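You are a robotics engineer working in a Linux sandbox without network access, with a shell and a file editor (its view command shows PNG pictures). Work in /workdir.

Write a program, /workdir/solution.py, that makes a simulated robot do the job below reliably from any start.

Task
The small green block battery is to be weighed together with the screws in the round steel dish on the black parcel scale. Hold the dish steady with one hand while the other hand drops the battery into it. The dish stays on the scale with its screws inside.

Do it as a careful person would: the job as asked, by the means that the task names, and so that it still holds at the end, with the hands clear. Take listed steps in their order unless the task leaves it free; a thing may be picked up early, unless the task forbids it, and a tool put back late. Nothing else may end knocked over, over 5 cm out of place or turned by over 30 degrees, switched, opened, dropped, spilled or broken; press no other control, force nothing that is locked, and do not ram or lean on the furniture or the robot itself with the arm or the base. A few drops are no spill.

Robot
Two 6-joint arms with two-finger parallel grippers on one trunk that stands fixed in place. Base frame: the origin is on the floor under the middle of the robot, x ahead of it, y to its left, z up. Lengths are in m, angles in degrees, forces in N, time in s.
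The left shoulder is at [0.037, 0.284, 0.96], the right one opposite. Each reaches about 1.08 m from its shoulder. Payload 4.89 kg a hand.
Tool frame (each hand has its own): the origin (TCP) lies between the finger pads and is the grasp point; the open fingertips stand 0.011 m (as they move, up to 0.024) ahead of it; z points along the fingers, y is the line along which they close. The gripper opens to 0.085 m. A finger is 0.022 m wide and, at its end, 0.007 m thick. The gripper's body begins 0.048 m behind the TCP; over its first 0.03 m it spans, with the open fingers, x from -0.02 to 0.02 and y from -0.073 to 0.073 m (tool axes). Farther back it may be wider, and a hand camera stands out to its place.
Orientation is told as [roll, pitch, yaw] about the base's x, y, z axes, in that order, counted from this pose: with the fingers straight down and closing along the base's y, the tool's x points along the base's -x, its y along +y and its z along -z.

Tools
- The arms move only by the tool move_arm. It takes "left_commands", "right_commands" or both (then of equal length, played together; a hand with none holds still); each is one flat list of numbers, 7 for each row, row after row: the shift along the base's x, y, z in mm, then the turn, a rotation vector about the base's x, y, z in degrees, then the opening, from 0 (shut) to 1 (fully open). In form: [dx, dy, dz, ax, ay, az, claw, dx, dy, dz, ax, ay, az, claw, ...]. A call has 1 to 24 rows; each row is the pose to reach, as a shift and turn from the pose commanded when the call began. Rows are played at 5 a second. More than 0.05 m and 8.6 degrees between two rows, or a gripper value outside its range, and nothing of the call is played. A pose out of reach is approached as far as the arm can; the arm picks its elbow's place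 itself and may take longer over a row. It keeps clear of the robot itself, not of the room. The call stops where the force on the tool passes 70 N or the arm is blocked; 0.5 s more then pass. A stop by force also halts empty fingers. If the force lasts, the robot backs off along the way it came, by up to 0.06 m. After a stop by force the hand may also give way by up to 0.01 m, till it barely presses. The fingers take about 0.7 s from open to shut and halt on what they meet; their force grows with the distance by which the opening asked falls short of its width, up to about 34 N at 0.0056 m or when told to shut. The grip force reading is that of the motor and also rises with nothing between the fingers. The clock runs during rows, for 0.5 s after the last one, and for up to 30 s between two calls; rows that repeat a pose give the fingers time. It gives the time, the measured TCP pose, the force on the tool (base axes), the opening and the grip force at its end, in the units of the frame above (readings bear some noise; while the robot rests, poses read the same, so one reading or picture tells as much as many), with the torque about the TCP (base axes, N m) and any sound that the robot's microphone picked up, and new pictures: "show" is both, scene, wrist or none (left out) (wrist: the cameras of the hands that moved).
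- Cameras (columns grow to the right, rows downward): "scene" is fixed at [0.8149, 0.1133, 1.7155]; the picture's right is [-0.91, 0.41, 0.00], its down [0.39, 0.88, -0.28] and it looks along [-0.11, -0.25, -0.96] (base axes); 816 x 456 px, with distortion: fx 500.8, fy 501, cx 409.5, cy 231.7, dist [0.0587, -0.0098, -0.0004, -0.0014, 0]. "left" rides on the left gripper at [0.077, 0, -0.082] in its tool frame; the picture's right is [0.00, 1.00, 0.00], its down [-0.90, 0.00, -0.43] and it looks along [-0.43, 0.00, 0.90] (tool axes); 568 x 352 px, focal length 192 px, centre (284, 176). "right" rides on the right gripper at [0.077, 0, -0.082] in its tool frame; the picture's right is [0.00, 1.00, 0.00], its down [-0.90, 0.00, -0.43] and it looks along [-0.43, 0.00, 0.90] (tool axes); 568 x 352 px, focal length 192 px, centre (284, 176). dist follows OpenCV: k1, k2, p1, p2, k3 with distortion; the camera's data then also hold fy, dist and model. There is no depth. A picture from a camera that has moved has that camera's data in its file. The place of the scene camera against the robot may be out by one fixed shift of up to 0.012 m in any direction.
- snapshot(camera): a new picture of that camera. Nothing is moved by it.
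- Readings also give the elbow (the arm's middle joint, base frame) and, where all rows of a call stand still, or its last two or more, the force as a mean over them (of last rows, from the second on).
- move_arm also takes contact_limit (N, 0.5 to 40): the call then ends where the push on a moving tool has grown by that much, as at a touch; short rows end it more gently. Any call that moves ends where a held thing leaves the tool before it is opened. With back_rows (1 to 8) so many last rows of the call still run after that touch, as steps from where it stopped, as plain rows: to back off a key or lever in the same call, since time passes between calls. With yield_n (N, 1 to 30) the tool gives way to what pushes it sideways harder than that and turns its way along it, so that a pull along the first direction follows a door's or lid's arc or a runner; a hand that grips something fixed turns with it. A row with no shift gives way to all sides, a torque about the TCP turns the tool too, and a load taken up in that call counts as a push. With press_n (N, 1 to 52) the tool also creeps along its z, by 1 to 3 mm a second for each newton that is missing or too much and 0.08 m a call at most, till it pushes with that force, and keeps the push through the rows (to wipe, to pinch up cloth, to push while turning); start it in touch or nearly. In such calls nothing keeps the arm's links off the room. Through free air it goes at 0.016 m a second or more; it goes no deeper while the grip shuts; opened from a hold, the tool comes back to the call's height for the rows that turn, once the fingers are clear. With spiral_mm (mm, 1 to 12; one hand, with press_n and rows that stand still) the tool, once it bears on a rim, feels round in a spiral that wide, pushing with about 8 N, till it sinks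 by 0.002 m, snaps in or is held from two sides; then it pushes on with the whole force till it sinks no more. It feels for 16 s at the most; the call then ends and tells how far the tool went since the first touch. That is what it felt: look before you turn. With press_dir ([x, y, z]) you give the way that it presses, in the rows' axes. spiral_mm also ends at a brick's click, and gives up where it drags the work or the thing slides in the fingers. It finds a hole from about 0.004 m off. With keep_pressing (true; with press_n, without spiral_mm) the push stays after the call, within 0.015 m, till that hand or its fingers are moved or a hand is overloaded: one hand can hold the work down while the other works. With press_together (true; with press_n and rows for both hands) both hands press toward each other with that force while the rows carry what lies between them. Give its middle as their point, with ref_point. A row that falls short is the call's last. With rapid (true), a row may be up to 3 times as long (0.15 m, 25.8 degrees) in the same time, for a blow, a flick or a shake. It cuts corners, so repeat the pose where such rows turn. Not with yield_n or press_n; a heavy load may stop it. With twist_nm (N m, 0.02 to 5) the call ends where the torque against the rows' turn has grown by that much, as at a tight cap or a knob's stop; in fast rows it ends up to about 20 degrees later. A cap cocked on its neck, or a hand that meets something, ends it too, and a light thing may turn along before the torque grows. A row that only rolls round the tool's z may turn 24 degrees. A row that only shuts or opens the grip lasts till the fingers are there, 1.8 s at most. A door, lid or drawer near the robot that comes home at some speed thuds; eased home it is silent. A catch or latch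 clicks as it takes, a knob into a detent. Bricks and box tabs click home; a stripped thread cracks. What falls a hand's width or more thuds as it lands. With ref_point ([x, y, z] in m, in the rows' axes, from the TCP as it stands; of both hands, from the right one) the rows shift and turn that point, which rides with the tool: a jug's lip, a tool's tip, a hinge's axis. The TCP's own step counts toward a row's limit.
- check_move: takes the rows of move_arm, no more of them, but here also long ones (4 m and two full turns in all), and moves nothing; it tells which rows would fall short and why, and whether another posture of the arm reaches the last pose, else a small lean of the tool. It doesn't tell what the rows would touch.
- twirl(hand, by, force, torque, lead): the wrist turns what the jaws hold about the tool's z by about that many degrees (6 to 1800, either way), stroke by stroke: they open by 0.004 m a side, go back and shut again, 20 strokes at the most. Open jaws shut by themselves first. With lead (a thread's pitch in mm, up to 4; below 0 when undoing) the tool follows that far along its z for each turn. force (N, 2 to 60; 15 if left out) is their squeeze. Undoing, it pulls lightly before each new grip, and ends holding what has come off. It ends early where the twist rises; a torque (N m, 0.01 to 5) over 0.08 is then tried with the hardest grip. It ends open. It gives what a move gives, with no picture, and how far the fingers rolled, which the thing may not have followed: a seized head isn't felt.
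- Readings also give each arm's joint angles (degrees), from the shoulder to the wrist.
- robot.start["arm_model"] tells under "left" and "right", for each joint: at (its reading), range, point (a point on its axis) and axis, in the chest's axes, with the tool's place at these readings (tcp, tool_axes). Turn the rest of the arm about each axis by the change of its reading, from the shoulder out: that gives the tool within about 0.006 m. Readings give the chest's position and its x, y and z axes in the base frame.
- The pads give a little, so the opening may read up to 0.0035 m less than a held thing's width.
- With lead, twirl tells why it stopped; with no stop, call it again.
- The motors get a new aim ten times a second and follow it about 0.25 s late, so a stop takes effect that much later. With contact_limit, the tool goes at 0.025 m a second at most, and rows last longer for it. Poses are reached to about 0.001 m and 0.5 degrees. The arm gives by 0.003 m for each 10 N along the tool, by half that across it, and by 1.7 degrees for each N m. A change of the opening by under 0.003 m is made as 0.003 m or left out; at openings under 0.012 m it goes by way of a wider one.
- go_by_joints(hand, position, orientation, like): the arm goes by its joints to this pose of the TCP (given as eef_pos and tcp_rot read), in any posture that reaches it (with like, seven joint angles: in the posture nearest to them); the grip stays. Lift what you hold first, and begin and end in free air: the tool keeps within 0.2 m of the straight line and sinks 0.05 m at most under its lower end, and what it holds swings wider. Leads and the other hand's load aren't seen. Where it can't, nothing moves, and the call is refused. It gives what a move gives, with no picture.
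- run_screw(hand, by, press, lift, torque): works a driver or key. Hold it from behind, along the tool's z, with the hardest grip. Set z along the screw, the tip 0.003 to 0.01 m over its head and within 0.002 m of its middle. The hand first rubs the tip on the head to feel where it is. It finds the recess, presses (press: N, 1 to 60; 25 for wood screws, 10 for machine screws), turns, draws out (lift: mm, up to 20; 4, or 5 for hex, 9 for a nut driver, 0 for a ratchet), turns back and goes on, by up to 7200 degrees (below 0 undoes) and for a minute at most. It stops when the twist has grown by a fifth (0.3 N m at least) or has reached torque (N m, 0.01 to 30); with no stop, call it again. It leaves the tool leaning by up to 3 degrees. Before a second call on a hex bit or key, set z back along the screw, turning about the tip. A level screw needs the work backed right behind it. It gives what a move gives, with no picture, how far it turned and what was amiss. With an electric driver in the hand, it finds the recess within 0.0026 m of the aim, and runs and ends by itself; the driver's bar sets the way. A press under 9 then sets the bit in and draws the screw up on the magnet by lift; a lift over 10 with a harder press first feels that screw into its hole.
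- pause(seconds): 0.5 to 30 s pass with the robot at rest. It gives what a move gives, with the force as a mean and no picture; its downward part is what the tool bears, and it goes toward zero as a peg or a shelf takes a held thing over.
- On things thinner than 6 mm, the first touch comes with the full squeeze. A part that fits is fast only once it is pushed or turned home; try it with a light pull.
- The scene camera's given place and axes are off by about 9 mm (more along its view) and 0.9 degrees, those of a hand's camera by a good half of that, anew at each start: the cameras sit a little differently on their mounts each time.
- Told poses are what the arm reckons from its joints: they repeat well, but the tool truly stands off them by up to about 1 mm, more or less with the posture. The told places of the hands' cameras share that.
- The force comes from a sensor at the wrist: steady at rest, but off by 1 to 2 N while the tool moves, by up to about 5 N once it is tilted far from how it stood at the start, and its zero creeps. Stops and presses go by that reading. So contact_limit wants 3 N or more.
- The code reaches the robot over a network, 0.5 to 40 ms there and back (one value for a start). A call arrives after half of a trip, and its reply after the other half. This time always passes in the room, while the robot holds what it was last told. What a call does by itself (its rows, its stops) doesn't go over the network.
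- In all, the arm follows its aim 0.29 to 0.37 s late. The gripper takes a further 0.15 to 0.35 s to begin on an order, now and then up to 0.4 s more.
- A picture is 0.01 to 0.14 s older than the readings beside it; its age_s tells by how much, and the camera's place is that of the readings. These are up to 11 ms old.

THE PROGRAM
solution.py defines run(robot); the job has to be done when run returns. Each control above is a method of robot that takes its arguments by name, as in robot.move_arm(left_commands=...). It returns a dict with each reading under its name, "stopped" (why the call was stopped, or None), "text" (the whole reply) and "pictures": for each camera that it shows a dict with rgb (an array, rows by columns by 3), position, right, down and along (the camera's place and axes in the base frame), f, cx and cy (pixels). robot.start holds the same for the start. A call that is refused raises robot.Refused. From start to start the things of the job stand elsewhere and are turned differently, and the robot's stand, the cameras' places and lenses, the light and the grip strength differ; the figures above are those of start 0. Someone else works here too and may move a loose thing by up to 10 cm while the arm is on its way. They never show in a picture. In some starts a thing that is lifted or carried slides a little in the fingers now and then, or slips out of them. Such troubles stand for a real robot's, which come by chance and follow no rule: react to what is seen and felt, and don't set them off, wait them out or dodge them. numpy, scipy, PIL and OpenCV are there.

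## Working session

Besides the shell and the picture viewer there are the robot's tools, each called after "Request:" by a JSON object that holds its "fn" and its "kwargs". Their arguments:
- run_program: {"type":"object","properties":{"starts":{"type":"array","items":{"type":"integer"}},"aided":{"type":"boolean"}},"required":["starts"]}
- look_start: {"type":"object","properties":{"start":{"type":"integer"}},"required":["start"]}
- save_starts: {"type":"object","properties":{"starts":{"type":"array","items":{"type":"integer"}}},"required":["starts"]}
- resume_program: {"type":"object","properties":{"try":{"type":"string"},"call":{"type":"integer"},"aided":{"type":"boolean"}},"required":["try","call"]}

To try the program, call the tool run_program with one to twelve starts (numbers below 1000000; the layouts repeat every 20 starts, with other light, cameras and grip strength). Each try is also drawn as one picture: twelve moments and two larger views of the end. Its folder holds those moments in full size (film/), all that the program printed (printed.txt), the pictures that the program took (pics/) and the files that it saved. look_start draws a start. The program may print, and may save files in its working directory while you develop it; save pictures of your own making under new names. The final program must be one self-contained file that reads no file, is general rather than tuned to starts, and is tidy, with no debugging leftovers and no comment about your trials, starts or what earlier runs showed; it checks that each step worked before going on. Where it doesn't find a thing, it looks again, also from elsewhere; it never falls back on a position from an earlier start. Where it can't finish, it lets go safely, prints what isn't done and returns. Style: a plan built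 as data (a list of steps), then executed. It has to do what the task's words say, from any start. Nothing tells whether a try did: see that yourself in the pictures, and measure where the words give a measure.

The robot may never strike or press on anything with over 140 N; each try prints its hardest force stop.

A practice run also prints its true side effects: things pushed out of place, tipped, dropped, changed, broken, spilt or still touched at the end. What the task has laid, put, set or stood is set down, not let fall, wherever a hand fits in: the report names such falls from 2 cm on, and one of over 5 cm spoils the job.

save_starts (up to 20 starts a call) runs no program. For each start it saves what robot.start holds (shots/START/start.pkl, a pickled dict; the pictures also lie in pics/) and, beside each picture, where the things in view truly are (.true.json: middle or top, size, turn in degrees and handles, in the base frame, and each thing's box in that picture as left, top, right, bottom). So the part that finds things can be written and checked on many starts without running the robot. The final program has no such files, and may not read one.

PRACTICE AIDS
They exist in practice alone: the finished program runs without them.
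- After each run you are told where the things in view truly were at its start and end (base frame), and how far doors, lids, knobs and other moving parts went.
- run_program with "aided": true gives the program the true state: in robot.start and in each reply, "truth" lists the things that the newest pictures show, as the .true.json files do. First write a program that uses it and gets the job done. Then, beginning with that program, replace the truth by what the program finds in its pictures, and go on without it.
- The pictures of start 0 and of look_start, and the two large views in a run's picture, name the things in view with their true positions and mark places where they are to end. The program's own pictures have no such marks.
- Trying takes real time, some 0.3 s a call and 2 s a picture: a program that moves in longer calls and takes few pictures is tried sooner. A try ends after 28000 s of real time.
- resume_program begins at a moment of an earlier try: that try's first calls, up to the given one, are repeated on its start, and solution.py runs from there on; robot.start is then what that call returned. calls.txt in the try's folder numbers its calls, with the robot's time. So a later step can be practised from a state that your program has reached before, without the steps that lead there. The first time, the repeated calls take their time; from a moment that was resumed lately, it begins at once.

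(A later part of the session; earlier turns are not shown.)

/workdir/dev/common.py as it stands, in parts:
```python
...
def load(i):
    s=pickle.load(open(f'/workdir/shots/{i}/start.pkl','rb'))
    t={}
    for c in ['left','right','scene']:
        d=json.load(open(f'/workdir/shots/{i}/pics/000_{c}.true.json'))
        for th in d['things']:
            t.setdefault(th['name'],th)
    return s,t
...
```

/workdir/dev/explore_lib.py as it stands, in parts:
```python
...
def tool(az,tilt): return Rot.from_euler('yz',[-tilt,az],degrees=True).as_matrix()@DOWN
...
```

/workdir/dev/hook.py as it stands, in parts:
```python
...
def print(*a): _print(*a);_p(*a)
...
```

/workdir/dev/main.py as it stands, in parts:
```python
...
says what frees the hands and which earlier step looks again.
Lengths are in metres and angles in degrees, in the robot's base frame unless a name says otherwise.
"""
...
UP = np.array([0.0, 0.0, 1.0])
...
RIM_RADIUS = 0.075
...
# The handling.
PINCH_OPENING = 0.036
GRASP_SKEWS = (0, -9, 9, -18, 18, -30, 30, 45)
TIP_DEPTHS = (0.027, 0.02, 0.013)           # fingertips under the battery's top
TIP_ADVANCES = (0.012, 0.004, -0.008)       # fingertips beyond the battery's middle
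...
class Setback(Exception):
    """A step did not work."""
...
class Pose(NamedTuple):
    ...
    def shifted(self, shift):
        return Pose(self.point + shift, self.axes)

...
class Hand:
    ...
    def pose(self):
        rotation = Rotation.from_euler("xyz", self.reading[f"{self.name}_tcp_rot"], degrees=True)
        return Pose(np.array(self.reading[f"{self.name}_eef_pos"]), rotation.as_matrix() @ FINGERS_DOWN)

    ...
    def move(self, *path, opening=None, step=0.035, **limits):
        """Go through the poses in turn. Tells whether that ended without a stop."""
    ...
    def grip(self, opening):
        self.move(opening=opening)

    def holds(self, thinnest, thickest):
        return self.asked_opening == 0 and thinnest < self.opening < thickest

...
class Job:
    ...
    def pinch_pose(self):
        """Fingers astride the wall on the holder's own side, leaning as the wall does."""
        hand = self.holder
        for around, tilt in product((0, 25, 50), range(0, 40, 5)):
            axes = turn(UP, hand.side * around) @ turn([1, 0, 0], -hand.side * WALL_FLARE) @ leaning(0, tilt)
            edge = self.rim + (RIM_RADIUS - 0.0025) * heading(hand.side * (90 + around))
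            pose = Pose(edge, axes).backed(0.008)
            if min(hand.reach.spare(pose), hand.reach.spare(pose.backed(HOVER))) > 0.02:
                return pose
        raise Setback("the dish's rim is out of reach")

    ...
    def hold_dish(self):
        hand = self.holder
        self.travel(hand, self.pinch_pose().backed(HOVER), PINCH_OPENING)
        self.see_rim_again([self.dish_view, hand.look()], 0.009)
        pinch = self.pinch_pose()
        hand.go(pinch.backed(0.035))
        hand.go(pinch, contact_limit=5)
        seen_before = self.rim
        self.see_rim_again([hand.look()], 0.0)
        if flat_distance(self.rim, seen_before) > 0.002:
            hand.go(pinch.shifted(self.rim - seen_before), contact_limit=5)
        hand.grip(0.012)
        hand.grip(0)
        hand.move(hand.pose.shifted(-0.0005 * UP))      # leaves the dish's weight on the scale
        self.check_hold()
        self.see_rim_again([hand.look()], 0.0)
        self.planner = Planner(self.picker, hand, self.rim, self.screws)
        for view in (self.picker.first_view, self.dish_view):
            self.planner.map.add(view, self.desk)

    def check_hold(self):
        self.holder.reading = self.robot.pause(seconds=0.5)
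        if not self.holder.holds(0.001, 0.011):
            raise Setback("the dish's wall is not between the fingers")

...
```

View /workdir/view/t16.png

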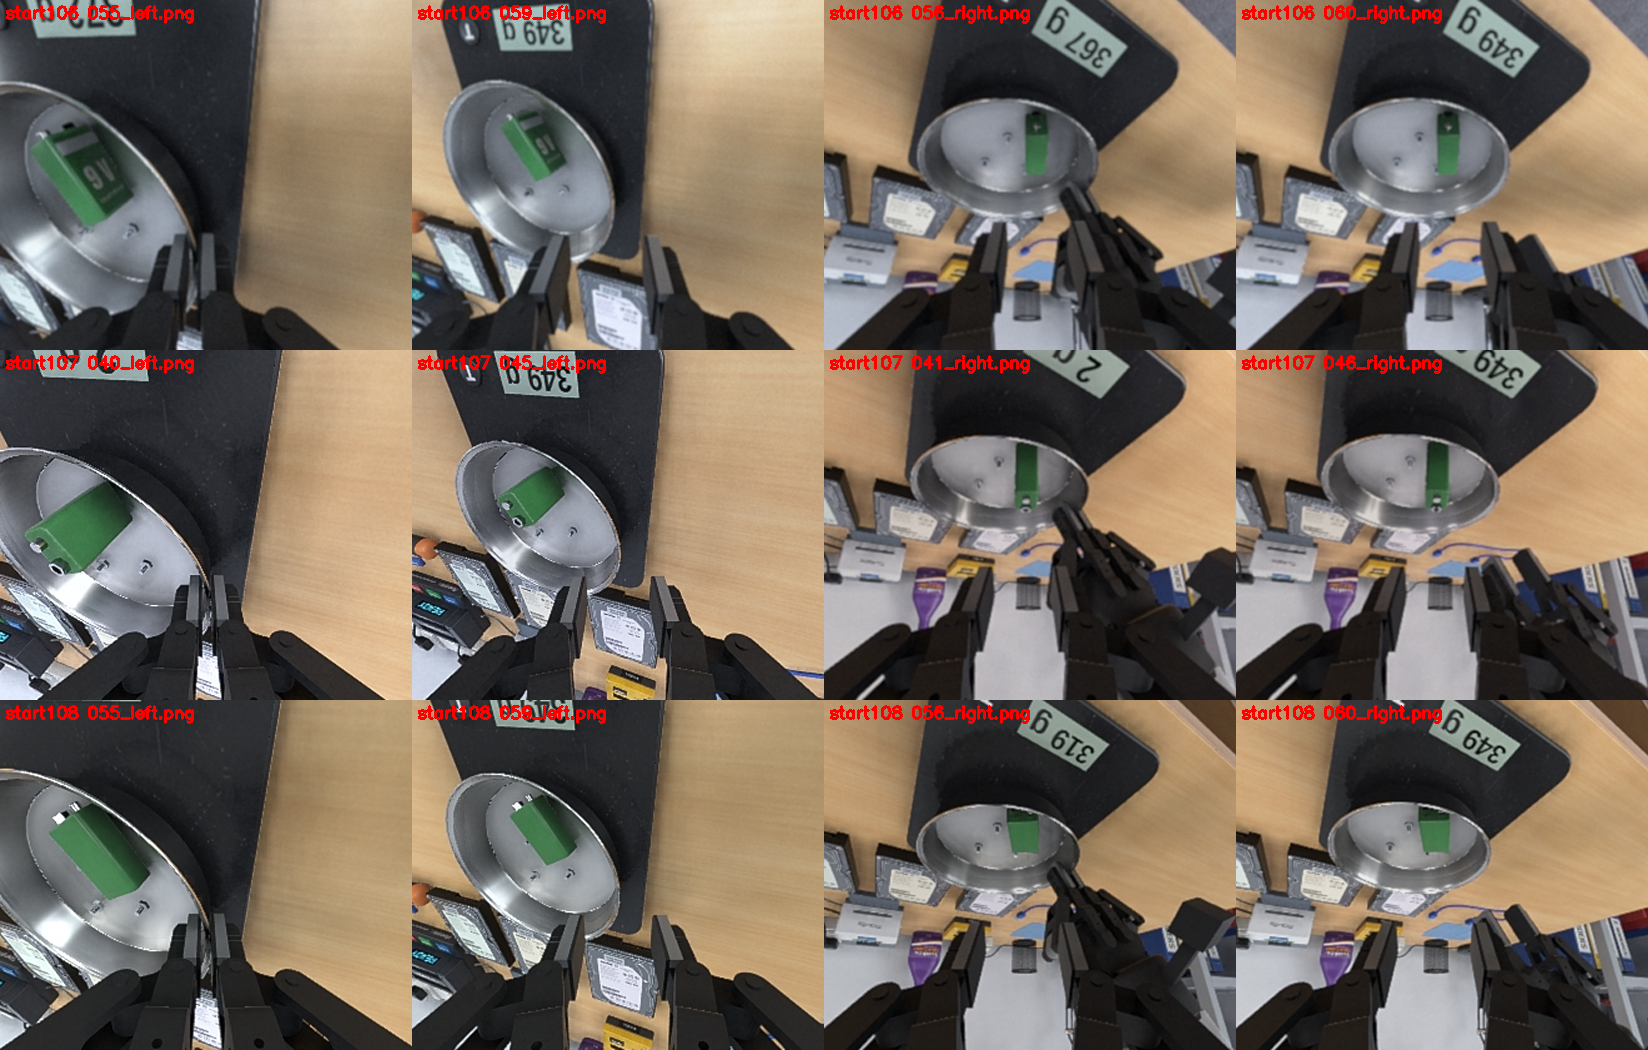

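View /workdir/runs/018_start108/film.png

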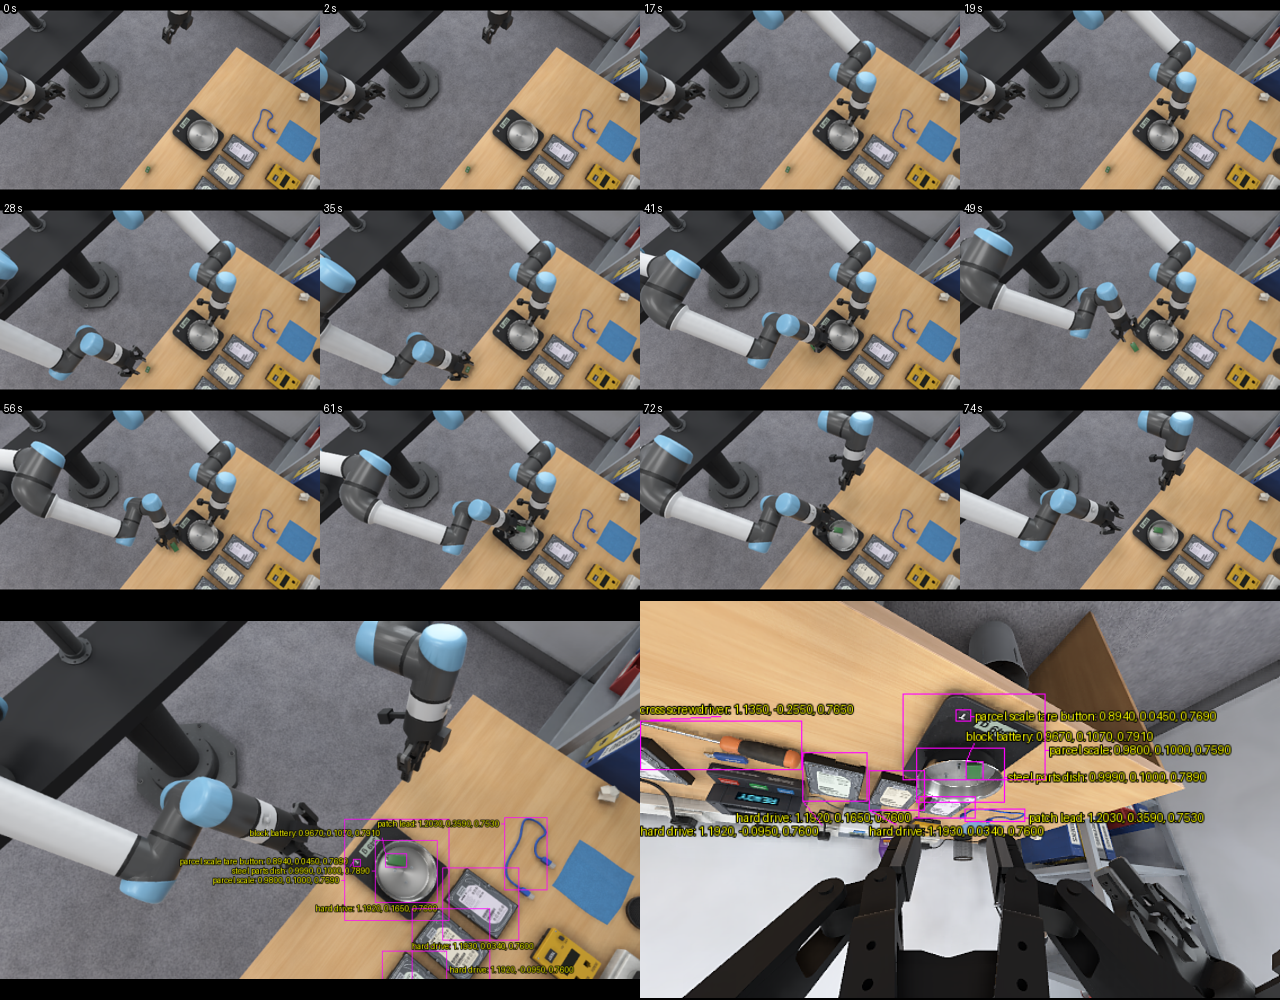

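```bash
cd /workdir/dev; python3 - <<'E'
import glob,cv2,numpy as np
fs=sorted(glob.glob('/workdir/runs/018_start107/pics/*_left.png'))[-6:]+sorted(glob.glob('/workdir/runs/018_start107/pics/*_right.png'))[-6:]
ims=[]
for f in fs:
    im=cv2.imread(f)[::-1,::-1].copy(); im=im[100:352,60:508].copy(); cv2.putText(im,f.split('/')[-1],(5,18),0,.6,(0,0,255),2); ims.append(im)
cv2.imwrite('/workdir/view/t17.png',np.vstack([np.hstack(ims[i:i+3]) for i in range(0,12,3)]))
E
cat /workdir/runs/018_start107/calls.txt | tr '\n' ';'
```

```text
1 1.9 s snapshot;2 1.9 s snapshot;3 1.9 s snapshot;4 7.2 s move_arm;5 7.2 s snapshot;6 10.8 s move_arm;7 10.8 s snapshot;8 12.0 s move_arm;9 14.2 s move_arm;10 14.2 s snapshot;11 15.6 s move_arm;12 17.9 s move_arm;13 18.9 s move_arm;14 19.9 s pause;15 19.9 s snapshot;16 20.0 s snapshot;17 20.1 s snapshot;18 20.1 s snapshot;19 23.9 s move_arm;20 24.0 s snapshot;21 29.1 s move_arm;22 29.2 s snapshot;23 32.1 s move_arm;24 33.1 s move_arm;25 35.7 s move_arm;26 35.7 s snapshot;27 37.6 s move_arm;28 41.4 s move_arm;29 42.4 s pause;30 45.0 s move_arm;31 46.4 s move_arm;32 48.4 s move_arm;33 48.5 s snapshot;34 48.5 s snapshot;35 50.5 s move_arm;36 52.3 s move_arm;37 52.4 s snapshot;38 52.4 s snapshot;39 54.2 s move_arm;40 56.0 s move_arm;
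```

View /workdir/view/t17.png

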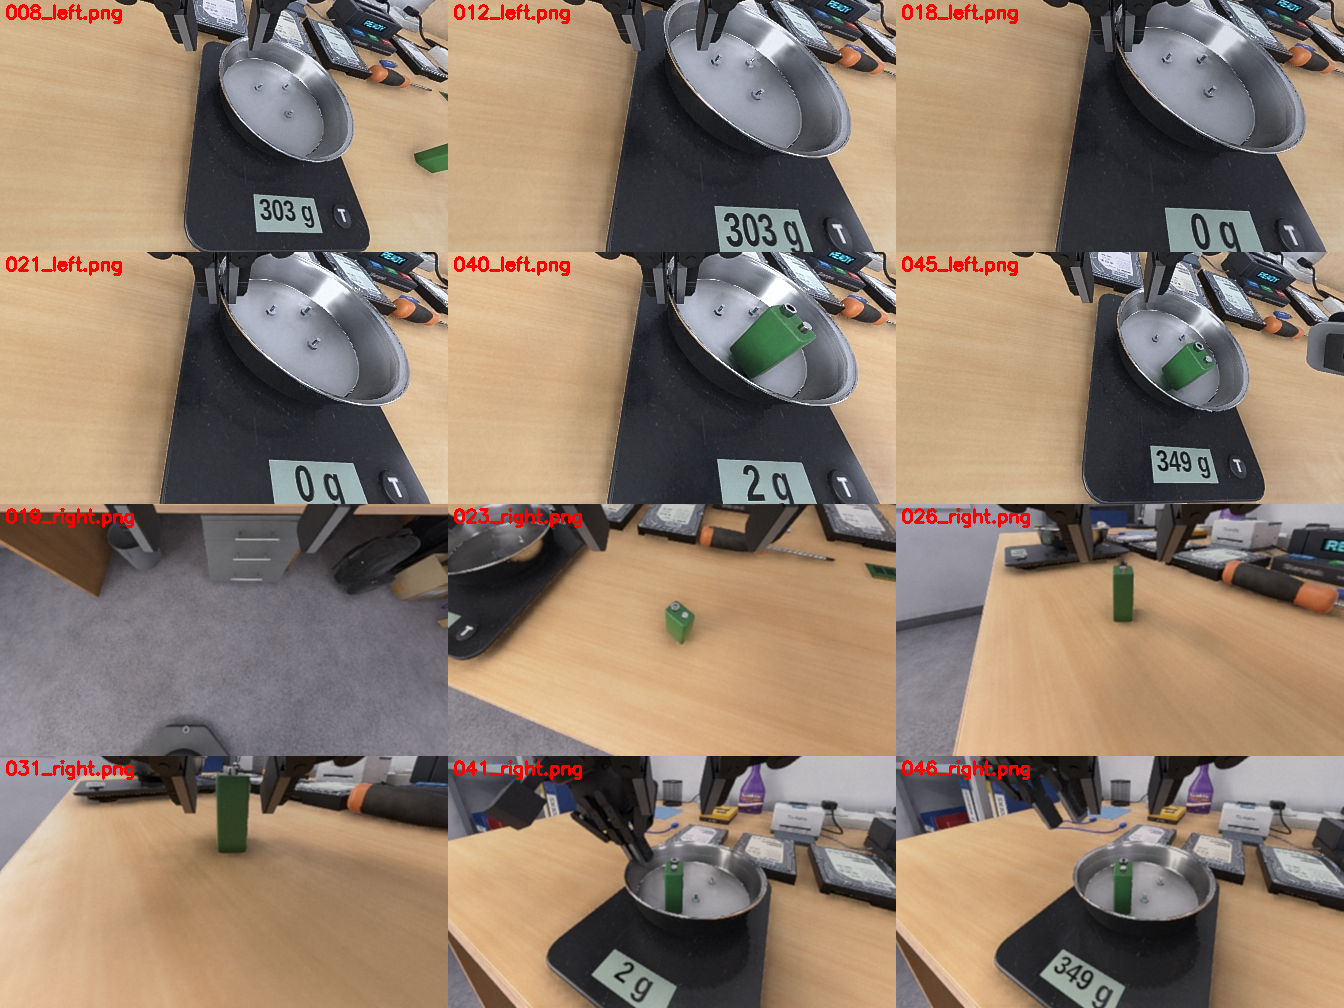

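```bash
cd /workdir/dev; cat > t18.py <<'E'
import pickle,glob,sys,numpy as np,main as M
from scipy.spatial.transform import Rotation as R
for f in sorted(sum([glob.glob(f'/workdir/runs/{p}*/log.pkl') for p in sys.argv[1:]],[])):
    L=pickle.load(open(f,'rb'))
    k=[i for i,(n,kw,r) in enumerate(L) if 'left_commands' in kw and kw['left_commands'][-1]==0][0]
    def dish(i0,step):
        for i in range(i0,0 if step<0 else len(L),step):
            for t in L[i][2].get('truth') or []:
                if t['name']=='steel parts dish' and L[i][0]=='snapshot': return np.array(t['centre']),t['tilt']
    (a,_),(b,tilt)=dish(k,-1),dish(k,1)
    r=L[k-1][2]; p=np.array(r['left_eef_pos']); A=R.from_euler('xyz',r['left_tcp_rot'],degrees=True).as_matrix()@M.FINGERS_DOWN
    rim=a+[0,0,.021]; loc=p+.008*A[:,2]-rim
    F=np.array([L[i][2]['left_wrist_force'] for i in range(k-2,k+3)])
    print(f.split('/')[-2],'r %.1f dz %.1f'%(1000*np.hypot(*loc[:2]),1000*loc[2]),'rot',np.round(r['left_tcp_rot']).astype(int),'Fz',F[:,2],'dFy %.1f'%(F[-1,1]-F[1,1]),'dish moved',(1000*(b-a)).round().astype(int),tilt)
E
python3 t18.py 008 009 012 015
```

```text
Traceback (most recent call last):
  File "/workdir/dev/t18.py", line 13, in <module>
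    F=np.array([L[i][2]['left_wrist_force'] for i in range(k-2,k+3)])
                ~~~~~~~^^^^^^^^^^^^^^^^^^^^
KeyError: 'left_wrist_force'
```

```bash
cd /workdir/dev; cat > t19.py <<'E'
import sys,glob,cv2,numpy as np,re
tiles=[]
for run in sorted(sum([glob.glob(f'/workdir/runs/{p}*') for p in sys.argv[2:]],[])):
    f=sorted(glob.glob(run+'/pics/*_left.png'))[int(sys.argv[1])]
    im=cv2.imread(f)[::-1,::-1][262:352,280:480].copy(); cv2.putText(im,run.split('/')[-1].replace('start',''),(2,12),0,.45,(0,255,255),1); tiles.append(im)
while len(tiles)%6: tiles.append(tiles[0]*0)
cv2.imwrite('/workdir/view/t19.png',np.vstack([np.hstack(tiles[i:i+6]) for i in range(0,len(tiles),6)]))
E
python3 t19.py 5 008 009 012 015 018
```

```text
(no output)
```

View /workdir/view/t19.png

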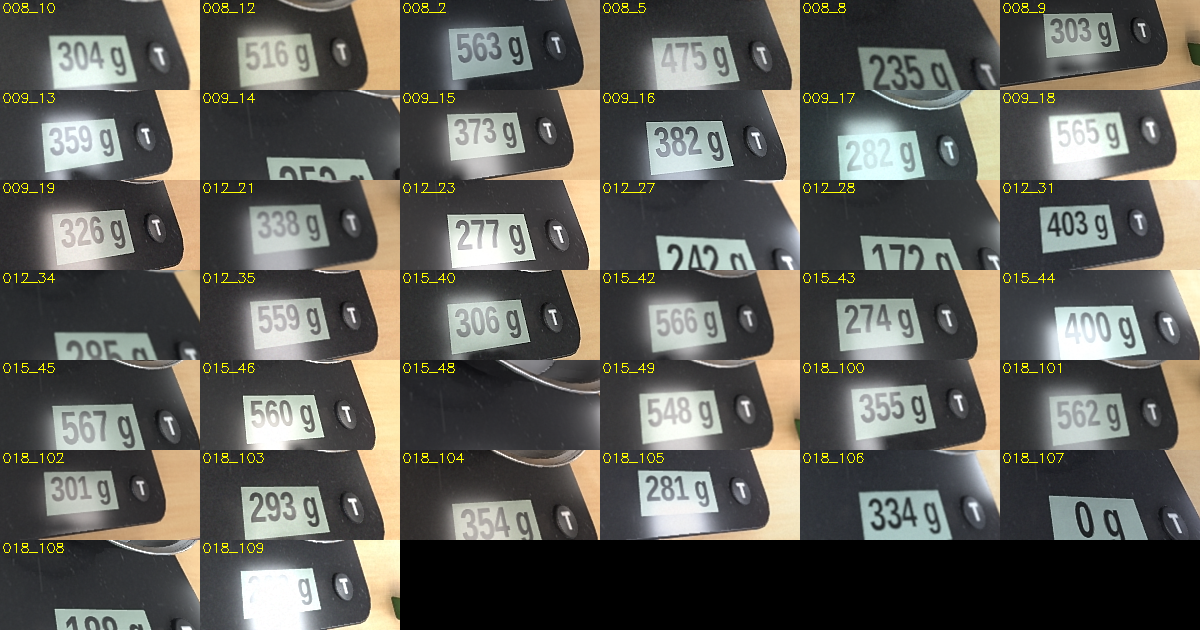

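```bash
cd /workdir/dev; sed -i "s/F=np.array(\[L\[i\]\[2\]\['left_wrist_force'\] for i in range(k-2,k+3)\])/F=np.array([L[i][2]['left_wrist_force'] for i in range(k-1,k+3)])/; s/F\[-1,1\]-F\[1,1\]/F[-1,1]-F[0,1]/" t18.py; python3 t18.py 008 009 012 015
```

```text
008_start10 r 71.9 dz -0.2 rot [-20  -5   2] Fz [1.2 1.3 1.3 1.5] dFy -0.3 dish moved [ 0 -1  0] 0
008_start12 r 72.8 dz -0.7 rot [-20   0   0] Fz [1.9 2.2 3.5 3.5] dFy -2.7 dish moved [-1  0  0] 1
008_start2 r 73.3 dz 0.3 rot [-20   0   0] Fz [0.4 1.2 3.1 2.7] dFy -0.6 dish moved [-2  0  0] 0
008_start5 r 73.0 dz 0.8 rot [-20  -4   2] Fz [0.1 0.1 1.4 1.5] dFy -2.3 dish moved [1 0 1] 1
008_start8 r 73.0 dz -0.3 rot [-20 -14   5] Fz [-0.1  0.4  0.3  0. ] dFy 0.0 dish moved [2 1 1] 1
008_start9 r 74.0 dz 0.2 rot [-20   0   0] Fz [0.8 1.1 3.4 3.7] dFy -0.2 dish moved [0 1 0] 0
009_start13 r 73.1 dz -0.0 rot [-20   0   0] Fz [-0.1  0.1  0.3  0.6] dFy -1.4 dish moved [1 0 0] 0
009_start14 r 72.2 dz -0.6 rot [-20 -14   5] Fz [-0.4 -0.3 -0.3 -0.3] dFy -0.2 dish moved [1 0 1] 1
009_start15 r 72.7 dz -0.1 rot [-20   0   0] Fz [-0.6  0.4  0.6  0.5] dFy -1.1 dish moved [-1  0  0] 0
009_start16 r 73.9 dz -0.4 rot [-20  -5   2] Fz [0.3 0.6 0.5 0.6] dFy -0.8 dish moved [2 1 0] 1
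009_start17 r 72.2 dz 0.5 rot [-20   0   0] Fz [-1.  -1.2 -1.4 -1. ] dFy 0.1 dish moved [-1 -1  0] 1
009_start18 r 73.3 dz -0.1 rot [-20   0   0] Fz [0.2 0.7 2.7 2.9] dFy -0.2 dish moved [0 0 0] 0
009_start19 r 73.2 dz -1.0 rot [-20   0   0] Fz [0.7 0.5 0.3 0.7] dFy -0.2 dish moved [-1  0  0] 0
012_start21 r 73.2 dz -1.8 rot [-20   0   0] Fz [1.3 1.7 1.7 1.7] dFy -0.7 dish moved [-3  1  0] 0
012_start23 r 71.7 dz -0.4 rot [-20  -5   2] Fz [-0.2 -0.4 -0.3 -0.3] dFy 0.1 dish moved [ 0 -1  0] 0
012_start27 r 72.4 dz 0.1 rot [-20 -14   5] Fz [0.5 0.6 0.4 0.6] dFy 0.4 dish moved [1 0 1] 1
012_start28 r 73.6 dz 0.2 rot [-21 -14   6] Fz [1. 1. 1. 1.] dFy 0.4 dish moved [3 0 1] 1
012_start31 r 73.2 dz -0.9 rot [-20   0   0] Fz [1.  2.3 2.3 2.5] dFy -1.4 dish moved [-1  1  0] 0
012_start34 r 72.9 dz -0.4 rot [-20 -14   5] Fz [0.7 0.7 0.6 0.6] dFy -0.5 dish moved [2 0 1] 1
012_start35 r 72.1 dz -0.2 rot [-20   0   0] Fz [0.2 0.9 2.4 2.6] dFy -0.9 dish moved [-1  0  0] 0
015_start40 r 71.3 dz -0.9 rot [-20   0   0] Fz [0.4 0.3 0.2 0.4] dFy -0.6 dish moved [0 0 0] 0
015_start42 r 73.0 dz 0.9 rot [-20   0   0] Fz [0.7 1.6 3.2 3.4] dFy -0.6 dish moved [0 0 0] 0
015_start43 r 71.4 dz -0.4 rot [-20  -5   2] Fz [-0.1  0.  -0.2 -0.2] dFy 0.8 dish moved [0 0 0] 0
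015_start44 r 73.5 dz -0.7 rot [-20  -5   2] Fz [0.2 1.2 1.3 1.3] dFy -1.2 dish moved [0 1 0] 0
015_start45 r 72.8 dz 0.6 rot [-20  -5   2] Fz [0.9 1.3 3.3 3.3] dFy -0.1 dish moved [0 0 0] 0
015_start46 r 73.3 dz -0.6 rot [-20  -5   2] Fz [0.6 0.9 3.  3.3] dFy 0.1 dish moved [-1  0  0] 0
015_start48 r 72.7 dz 0.8 rot [-20 -14   5] Fz [1.  0.9 1.  1.2] dFy 0.3 dish moved [0 0 0] 0
015_start49 r 72.1 dz -0.6 rot [-20   0   0] Fz [0.5 0.9 3.1 3.1] dFy 0.2 dish moved [-2  0  0] 1
```

```bash
cd /workdir/dev; python3 - <<'E'
s=open('main.py').read()
def rep(a,b,n=1):
    global s
    assert s.count(a)==n,(s.count(a),a)
    s=s.replace(a,b)
rep('''    def holds(self, thinnest, thickest):''','''    def rest(self):
        """Stand still for a moment. Tells the upward force on the tool."""
        self.reading = self.robot.pause(seconds=0.5)
        return self.reading[f"{self.name}_wrist_force"][2]

    def holds(self, thinnest, thickest):''')
rep('''        """Fingers astride the wall on the holder's own side, leaning as the wall does."""
''','''        """Fingers astride the wall on the holder's own side, leaning as the wall does.

        They stand a little outward, so that the inner one meets the wall first and pushes down rather than up.
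        """
''')
rep('(RIM_RADIUS - 0.0025) * heading','(RIM_RADIUS - 0.001) * heading')
rep('''        hand.grip(0.012)
        hand.grip(0)
        hand.move(hand.pose.shifted(-0.0005 * UP))      # leaves the dish's weight on the scale
        self.check_hold()
''','''        free_force = hand.rest()
        hand.grip(0.012)
        hand.grip(0)
        self.check_hold()
        self.seat_dish(free_force)
''')
rep('''    def check_hold(self):
        self.holder.reading = self.robot.pause(seconds=0.5)
''','''    def seat_dish(self, free_force):
        """Lower the holding hand until it leans lightly on the dish, so that the scale bears all of it."""
        for _ in range(10):
            if self.holder.rest() > free_force + STEADYING_FORCE:
                return
            self.holder.move(self.holder.pose.shifted(-0.0005 * UP))
        raise Setback("the dish does not rest on the scale")

    def check_hold(self):
        self.holder.rest()
''')
rep('''PINCH_OPENING = 0.036
''','''PINCH_OPENING = 0.036
STEADYING_FORCE = 0.5
''')
rep("Lengths are in metres and angles in degrees, in the robot's base frame unless a name says otherwise.","Lengths are in metres, angles in degrees and forces in newtons, in the base frame unless a name says otherwise.")
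open('main.py','w').write(s)
E
awk 'length>120{print FILENAME": "FNR}' main.py
cat main.py hook.py > ../solution.py
cat > t18.py <<'E'
import pickle,glob,sys,numpy as np
for f in sorted(sum([glob.glob(f'/workdir/runs/{p}*/log.pkl') for p in sys.argv[1:]],[])):
    L=pickle.load(open(f,'rb'))
    k=[i for i,(n,kw,r) in enumerate(L) if 'left_commands' in kw and kw['left_commands'][-1]==0][0]
    e=[i for i in range(k,len(L)) if L[i][0]=='snapshot'][0]
    P=[i for i in range(k-2,len(L)) if L[i][0]=='pause']; F=np.array([L[i][2]['left_wrist_force'][2] for i in P])
    D=[[(np.array(t['centre']),t['tilt']) for t in L[i][2].get('truth') or [] if t['name']=='steel parts dish'] for i in range(e+1) if L[i][0]=='snapshot']; D=[d[0] for d in D if d]
    print(f.split('/')[-2],'dFz',(F-F[0]).round(1)[1:],'dish moved',(1000*(D[-1][0]-D[-2][0])).round(),D[-1][1])
E
```

```text
(no output)
```

Request:
{"fn": "run_program", "kwargs": {"starts": [107,108,34,102], "aided": true}}

```text
start 107: the program ran to its end; ended at 60 s after 45 calls; force stops 0; side effects: none; picture: runs/019_start107/film.png
truly, at the start (base frame, m): steel parts dish middle [0.998, 0.1, 0.789], turned -90.0 degrees; block battery middle [0.964, -0.16, 0.774], turned 62.0 degrees
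truly, at the end (base frame, m): steel parts dish middle [0.999, 0.099, 0.789], turned -89.0 degrees; block battery middle [0.985, 0.066, 0.806], turned 29.0 degrees; parcel scale tare button middle [0.894, 0.045, 0.769], slid to -0.0 (shut 0.0, open 0.002); case screw middle [0.981, 0.087, 0.786], turned 11.0 degrees; case screw middle [1.009, 0.12, 0.786], turned -69.0 degrees; parcel scale middle [0.98, 0.1, 0.759], turned -90.0 degrees; case screw middle [1.019, 0.082, 0.786], turned 126.0 degrees; hard drive middle [1.192, 0.165, 0.76], turned -89.0 degrees; cross screwdriver middle [1.135, -0.255, 0.765], turned -86.0 degrees; hard drive middle [1.192, -0.095, 0.76], turned -89.0 degrees; patch lead middle [1.203, 0.359, 0.753]; hard drive middle [1.193, 0.034, 0.76], turned -91.0 degrees
truly, parts that move: parcel scale tare button slides from 0 (shut) to 2 (open) mm: -0 at the start, -0 to -0 on the way, -0 at the end; dock clone button slides from 0 (shut) to 2 (open) mm: -0 at the start, -0 to -0 on the way, -0 at the end; label print button slides from 0 (shut) to 2 (open) mm: -0 at the start, -0 to -0 on the way, -0 at the end; cable test button slides from 0 (shut) to 2 (open) mm: -0 at the start, -0 to -0 on the way, -0 at the end; dock test button slides from 0 (shut) to 2 (open) mm: -0 at the start, -0 to -0 on the way, -0 at the end
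Done: the battery lies in the dish on the scale.

start 108: the program ran to its end; ended at 59 s after 43 calls; force stops 0; side effects: none; picture: runs/019_start108/film.png
truly, at the start (base frame, m): steel parts dish middle [0.998, 0.1, 0.789], turned -90.0 degrees; block battery middle [0.896, -0.193, 0.774], turned -75.0 degrees
truly, at the end (base frame, m): steel parts dish middle [1.0, 0.101, 0.789], turned -89.0 degrees; block battery middle [0.962, 0.077, 0.806], turned -61.0 degrees; parcel scale tare button middle [0.894, 0.045, 0.769], slid to -0.0 (shut 0.0, open 0.002); case screw middle [1.009, 0.121, 0.786], turned -69.0 degrees; case screw middle [0.982, 0.088, 0.786], turned 12.0 degrees; parcel scale middle [0.98, 0.1, 0.759], turned -90.0 degrees; case screw middle [1.02, 0.083, 0.786], turned 126.0 degrees; hard drive middle [1.192, 0.165, 0.76], turned -89.0 degrees; patch lead middle [1.203, 0.359, 0.753]; hard drive middle [1.192, -0.095, 0.76], turned -89.0 degrees; hard drive middle [1.193, 0.034, 0.76], turned -91.0 degrees; cross screwdriver middle [1.135, -0.255, 0.765], turned -86.0 degrees
truly, parts that move: parcel scale tare button slides from 0 (shut) to 2 (open) mm: -0 at the start, -0 to -0 on the way, -0 at the end; label print button slides from 0 (shut) to 2 (open) mm: -0 at the start, -0 to -0 on the way, -0 at the end; dock clone button slides from 0 (shut) to 2 (open) mm: -0 at the start, -0 to -0 on the way, -0 at the end; cable tester power switch slides from 0 (shut) to 12 (open) mm: 0 at the start, 0 to 0 on the way, 0 at the end; cable test button slides from 0 (shut) to 2 (open) mm: -0 at the start, -0 to -0 on the way, -0 at the end
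Done: the battery lies in the dish on the scale.

start 34: the program ran to its end; ended at 57 s after 41 calls; force stops 0; side effects: none; picture: runs/019_start34/film.png
truly, at the start (base frame, m): steel parts dish middle [0.998, 0.05, 0.789], turned -90.0 degrees; block battery middle [0.951, -0.132, 0.774], turned -44.0 degrees
truly, at the end (base frame, m): steel parts dish middle [1.0, 0.052, 0.789], turned -88.0 degrees; block battery middle [0.969, 0.024, 0.806], turned -48.0 degrees; parcel scale tare button middle [0.894, -0.005, 0.769], slid to -0.0 (shut 0.0, open 0.002); case screw middle [0.984, 0.039, 0.786], turned 11.0 degrees; case screw middle [1.01, 0.072, 0.786], turned -68.0 degrees; parcel scale middle [0.98, 0.05, 0.759], turned -90.0 degrees; case screw middle [1.022, 0.035, 0.786], turned 127.0 degrees; hard drive middle [1.192, 0.115, 0.76], turned -88.0 degrees; patch lead middle [1.202, 0.309, 0.753]; hard drive middle [1.192, -0.145, 0.76], turned -89.0 degrees; hard drive middle [1.193, -0.016, 0.76], turned -91.0 degrees; cross screwdriver middle [1.135, -0.305, 0.765], turned -86.0 degrees
truly, parts that move: parcel scale tare button slides from 0 (shut) to 2 (open) mm: -0 at the start, -0 to -0 on the way, -0 at the end; label print button slides from 0 (shut) to 2 (open) mm: -0 at the start, -0 to -0 on the way, -0 at the end; cable test button slides from 0 (shut) to 2 (open) mm: -0 at the start, -0 to -0 on the way, -0 at the end; cable tester power switch slides from 0 (shut) to 12 (open) mm: 0 at the start, 0 to 0 on the way, 0 at the end; dock clone button slides from 0 (shut) to 2 (open) mm: -0 at the start, -0 to -0 on the way, -0 at the end
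Done: the battery lies in the dish on the scale.

start 102: the program ran to its end; ended at 55 s after 41 calls; force stops 0; side effects: none; picture: runs/019_start102/film.png
truly, at the start (base frame, m): steel parts dish middle [0.898, 0.05, 0.789], turned -90.0 degrees; block battery middle [0.984, -0.299, 0.774], turned -178.0 degrees; parcel scale tare button middle [0.794, -0.005, 0.769], slid to -0.0 (shut 0.0, open 0.002)
truly, at the end (base frame, m): steel parts dish middle [0.895, 0.05, 0.789], turned -93.0 degrees; block battery middle [0.887, 0.016, 0.806], turned -149.0 degrees; parcel scale tare button middle [0.794, -0.005, 0.769], slid to -0.0 (shut 0.0, open 0.002); case screw middle [0.875, 0.039, 0.786], turned 7.0 degrees; case screw middle [0.912, 0.031, 0.786], turned 123.0 degrees; case screw middle [0.905, 0.07, 0.786], turned -73.0 degrees; parcel scale middle [0.88, 0.05, 0.759], turned -90.0 degrees; hard drive middle [1.092, 0.115, 0.76], turned -89.0 degrees; hard drive middle [1.093, -0.016, 0.76], turned -91.0 degrees; hard drive middle [1.092, -0.145, 0.76], turned -89.0 degrees; patch lead middle [1.103, 0.309, 0.753]; cross screwdriver middle [1.035, -0.305, 0.765], turned -86.0 degrees; right patch plug middle [1.168, 0.21, 0.757], turned -90.0 degrees
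truly, parts that move: parcel scale tare button slides from 0 (shut) to 2 (open) mm: -0 at the start, -0 to -0 on the way, -0 at the end; cable test button slides from 0 (shut) to 2 (open) mm: -0 at the start, -0 to -0 on the way, -0 at the end; dock clone button slides from 0 (shut) to 2 (open) mm: -0 at the start, -0 to -0 on the way, -0 at the end; cable tester power switch slides from 0 (shut) to 12 (open) mm: 0 at the start, 0 to 0 on the way, 0 at the end; label print button slides from 0 (shut) to 2 (open) mm: -0 at the start, -0 to -0 on the way, -0 at the end; dock test button slides from 0 (shut) to 2 (open) mm: -0 at the start, -0 to -0 on the way, -0 at the end; dock erase button slides from 0 (shut) to 2 (open) mm: -0 at the start, -0 to -0 on the way, -0 at the end
Done: the battery lies in the dish on the scale.
```

```bash
cd /workdir/dev; python3 t18.py 019; python3 t19.py 5 019; ls /workdir/runs | tail -4
```

```text
019_start102 dFz [ 0.6  0.7 -0.2] dish moved [-3.  0.  0.] 0
019_start107 dFz [ 0.2 -0.1  0.1  2.4  1.7] dish moved [1. 0. 1.] 1
019_start108 dFz [0.  0.3 0.6 2.3] dish moved [2. 1. 1.] 1
019_start34 dFz [0.5 0.7 1.1] dish moved [2. 1. 1.] 2
019_start102
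019_start107
019_start108
019_start34
```

View /workdir/view/t19.png

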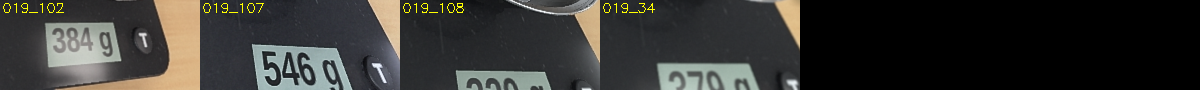

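```bash
cd /workdir/dev; cp main.py ../solution.py; md5sum ../solution.py
```

```text
f5314ab760b9c79ada54ef156d6dbac6  ../solution.py
```

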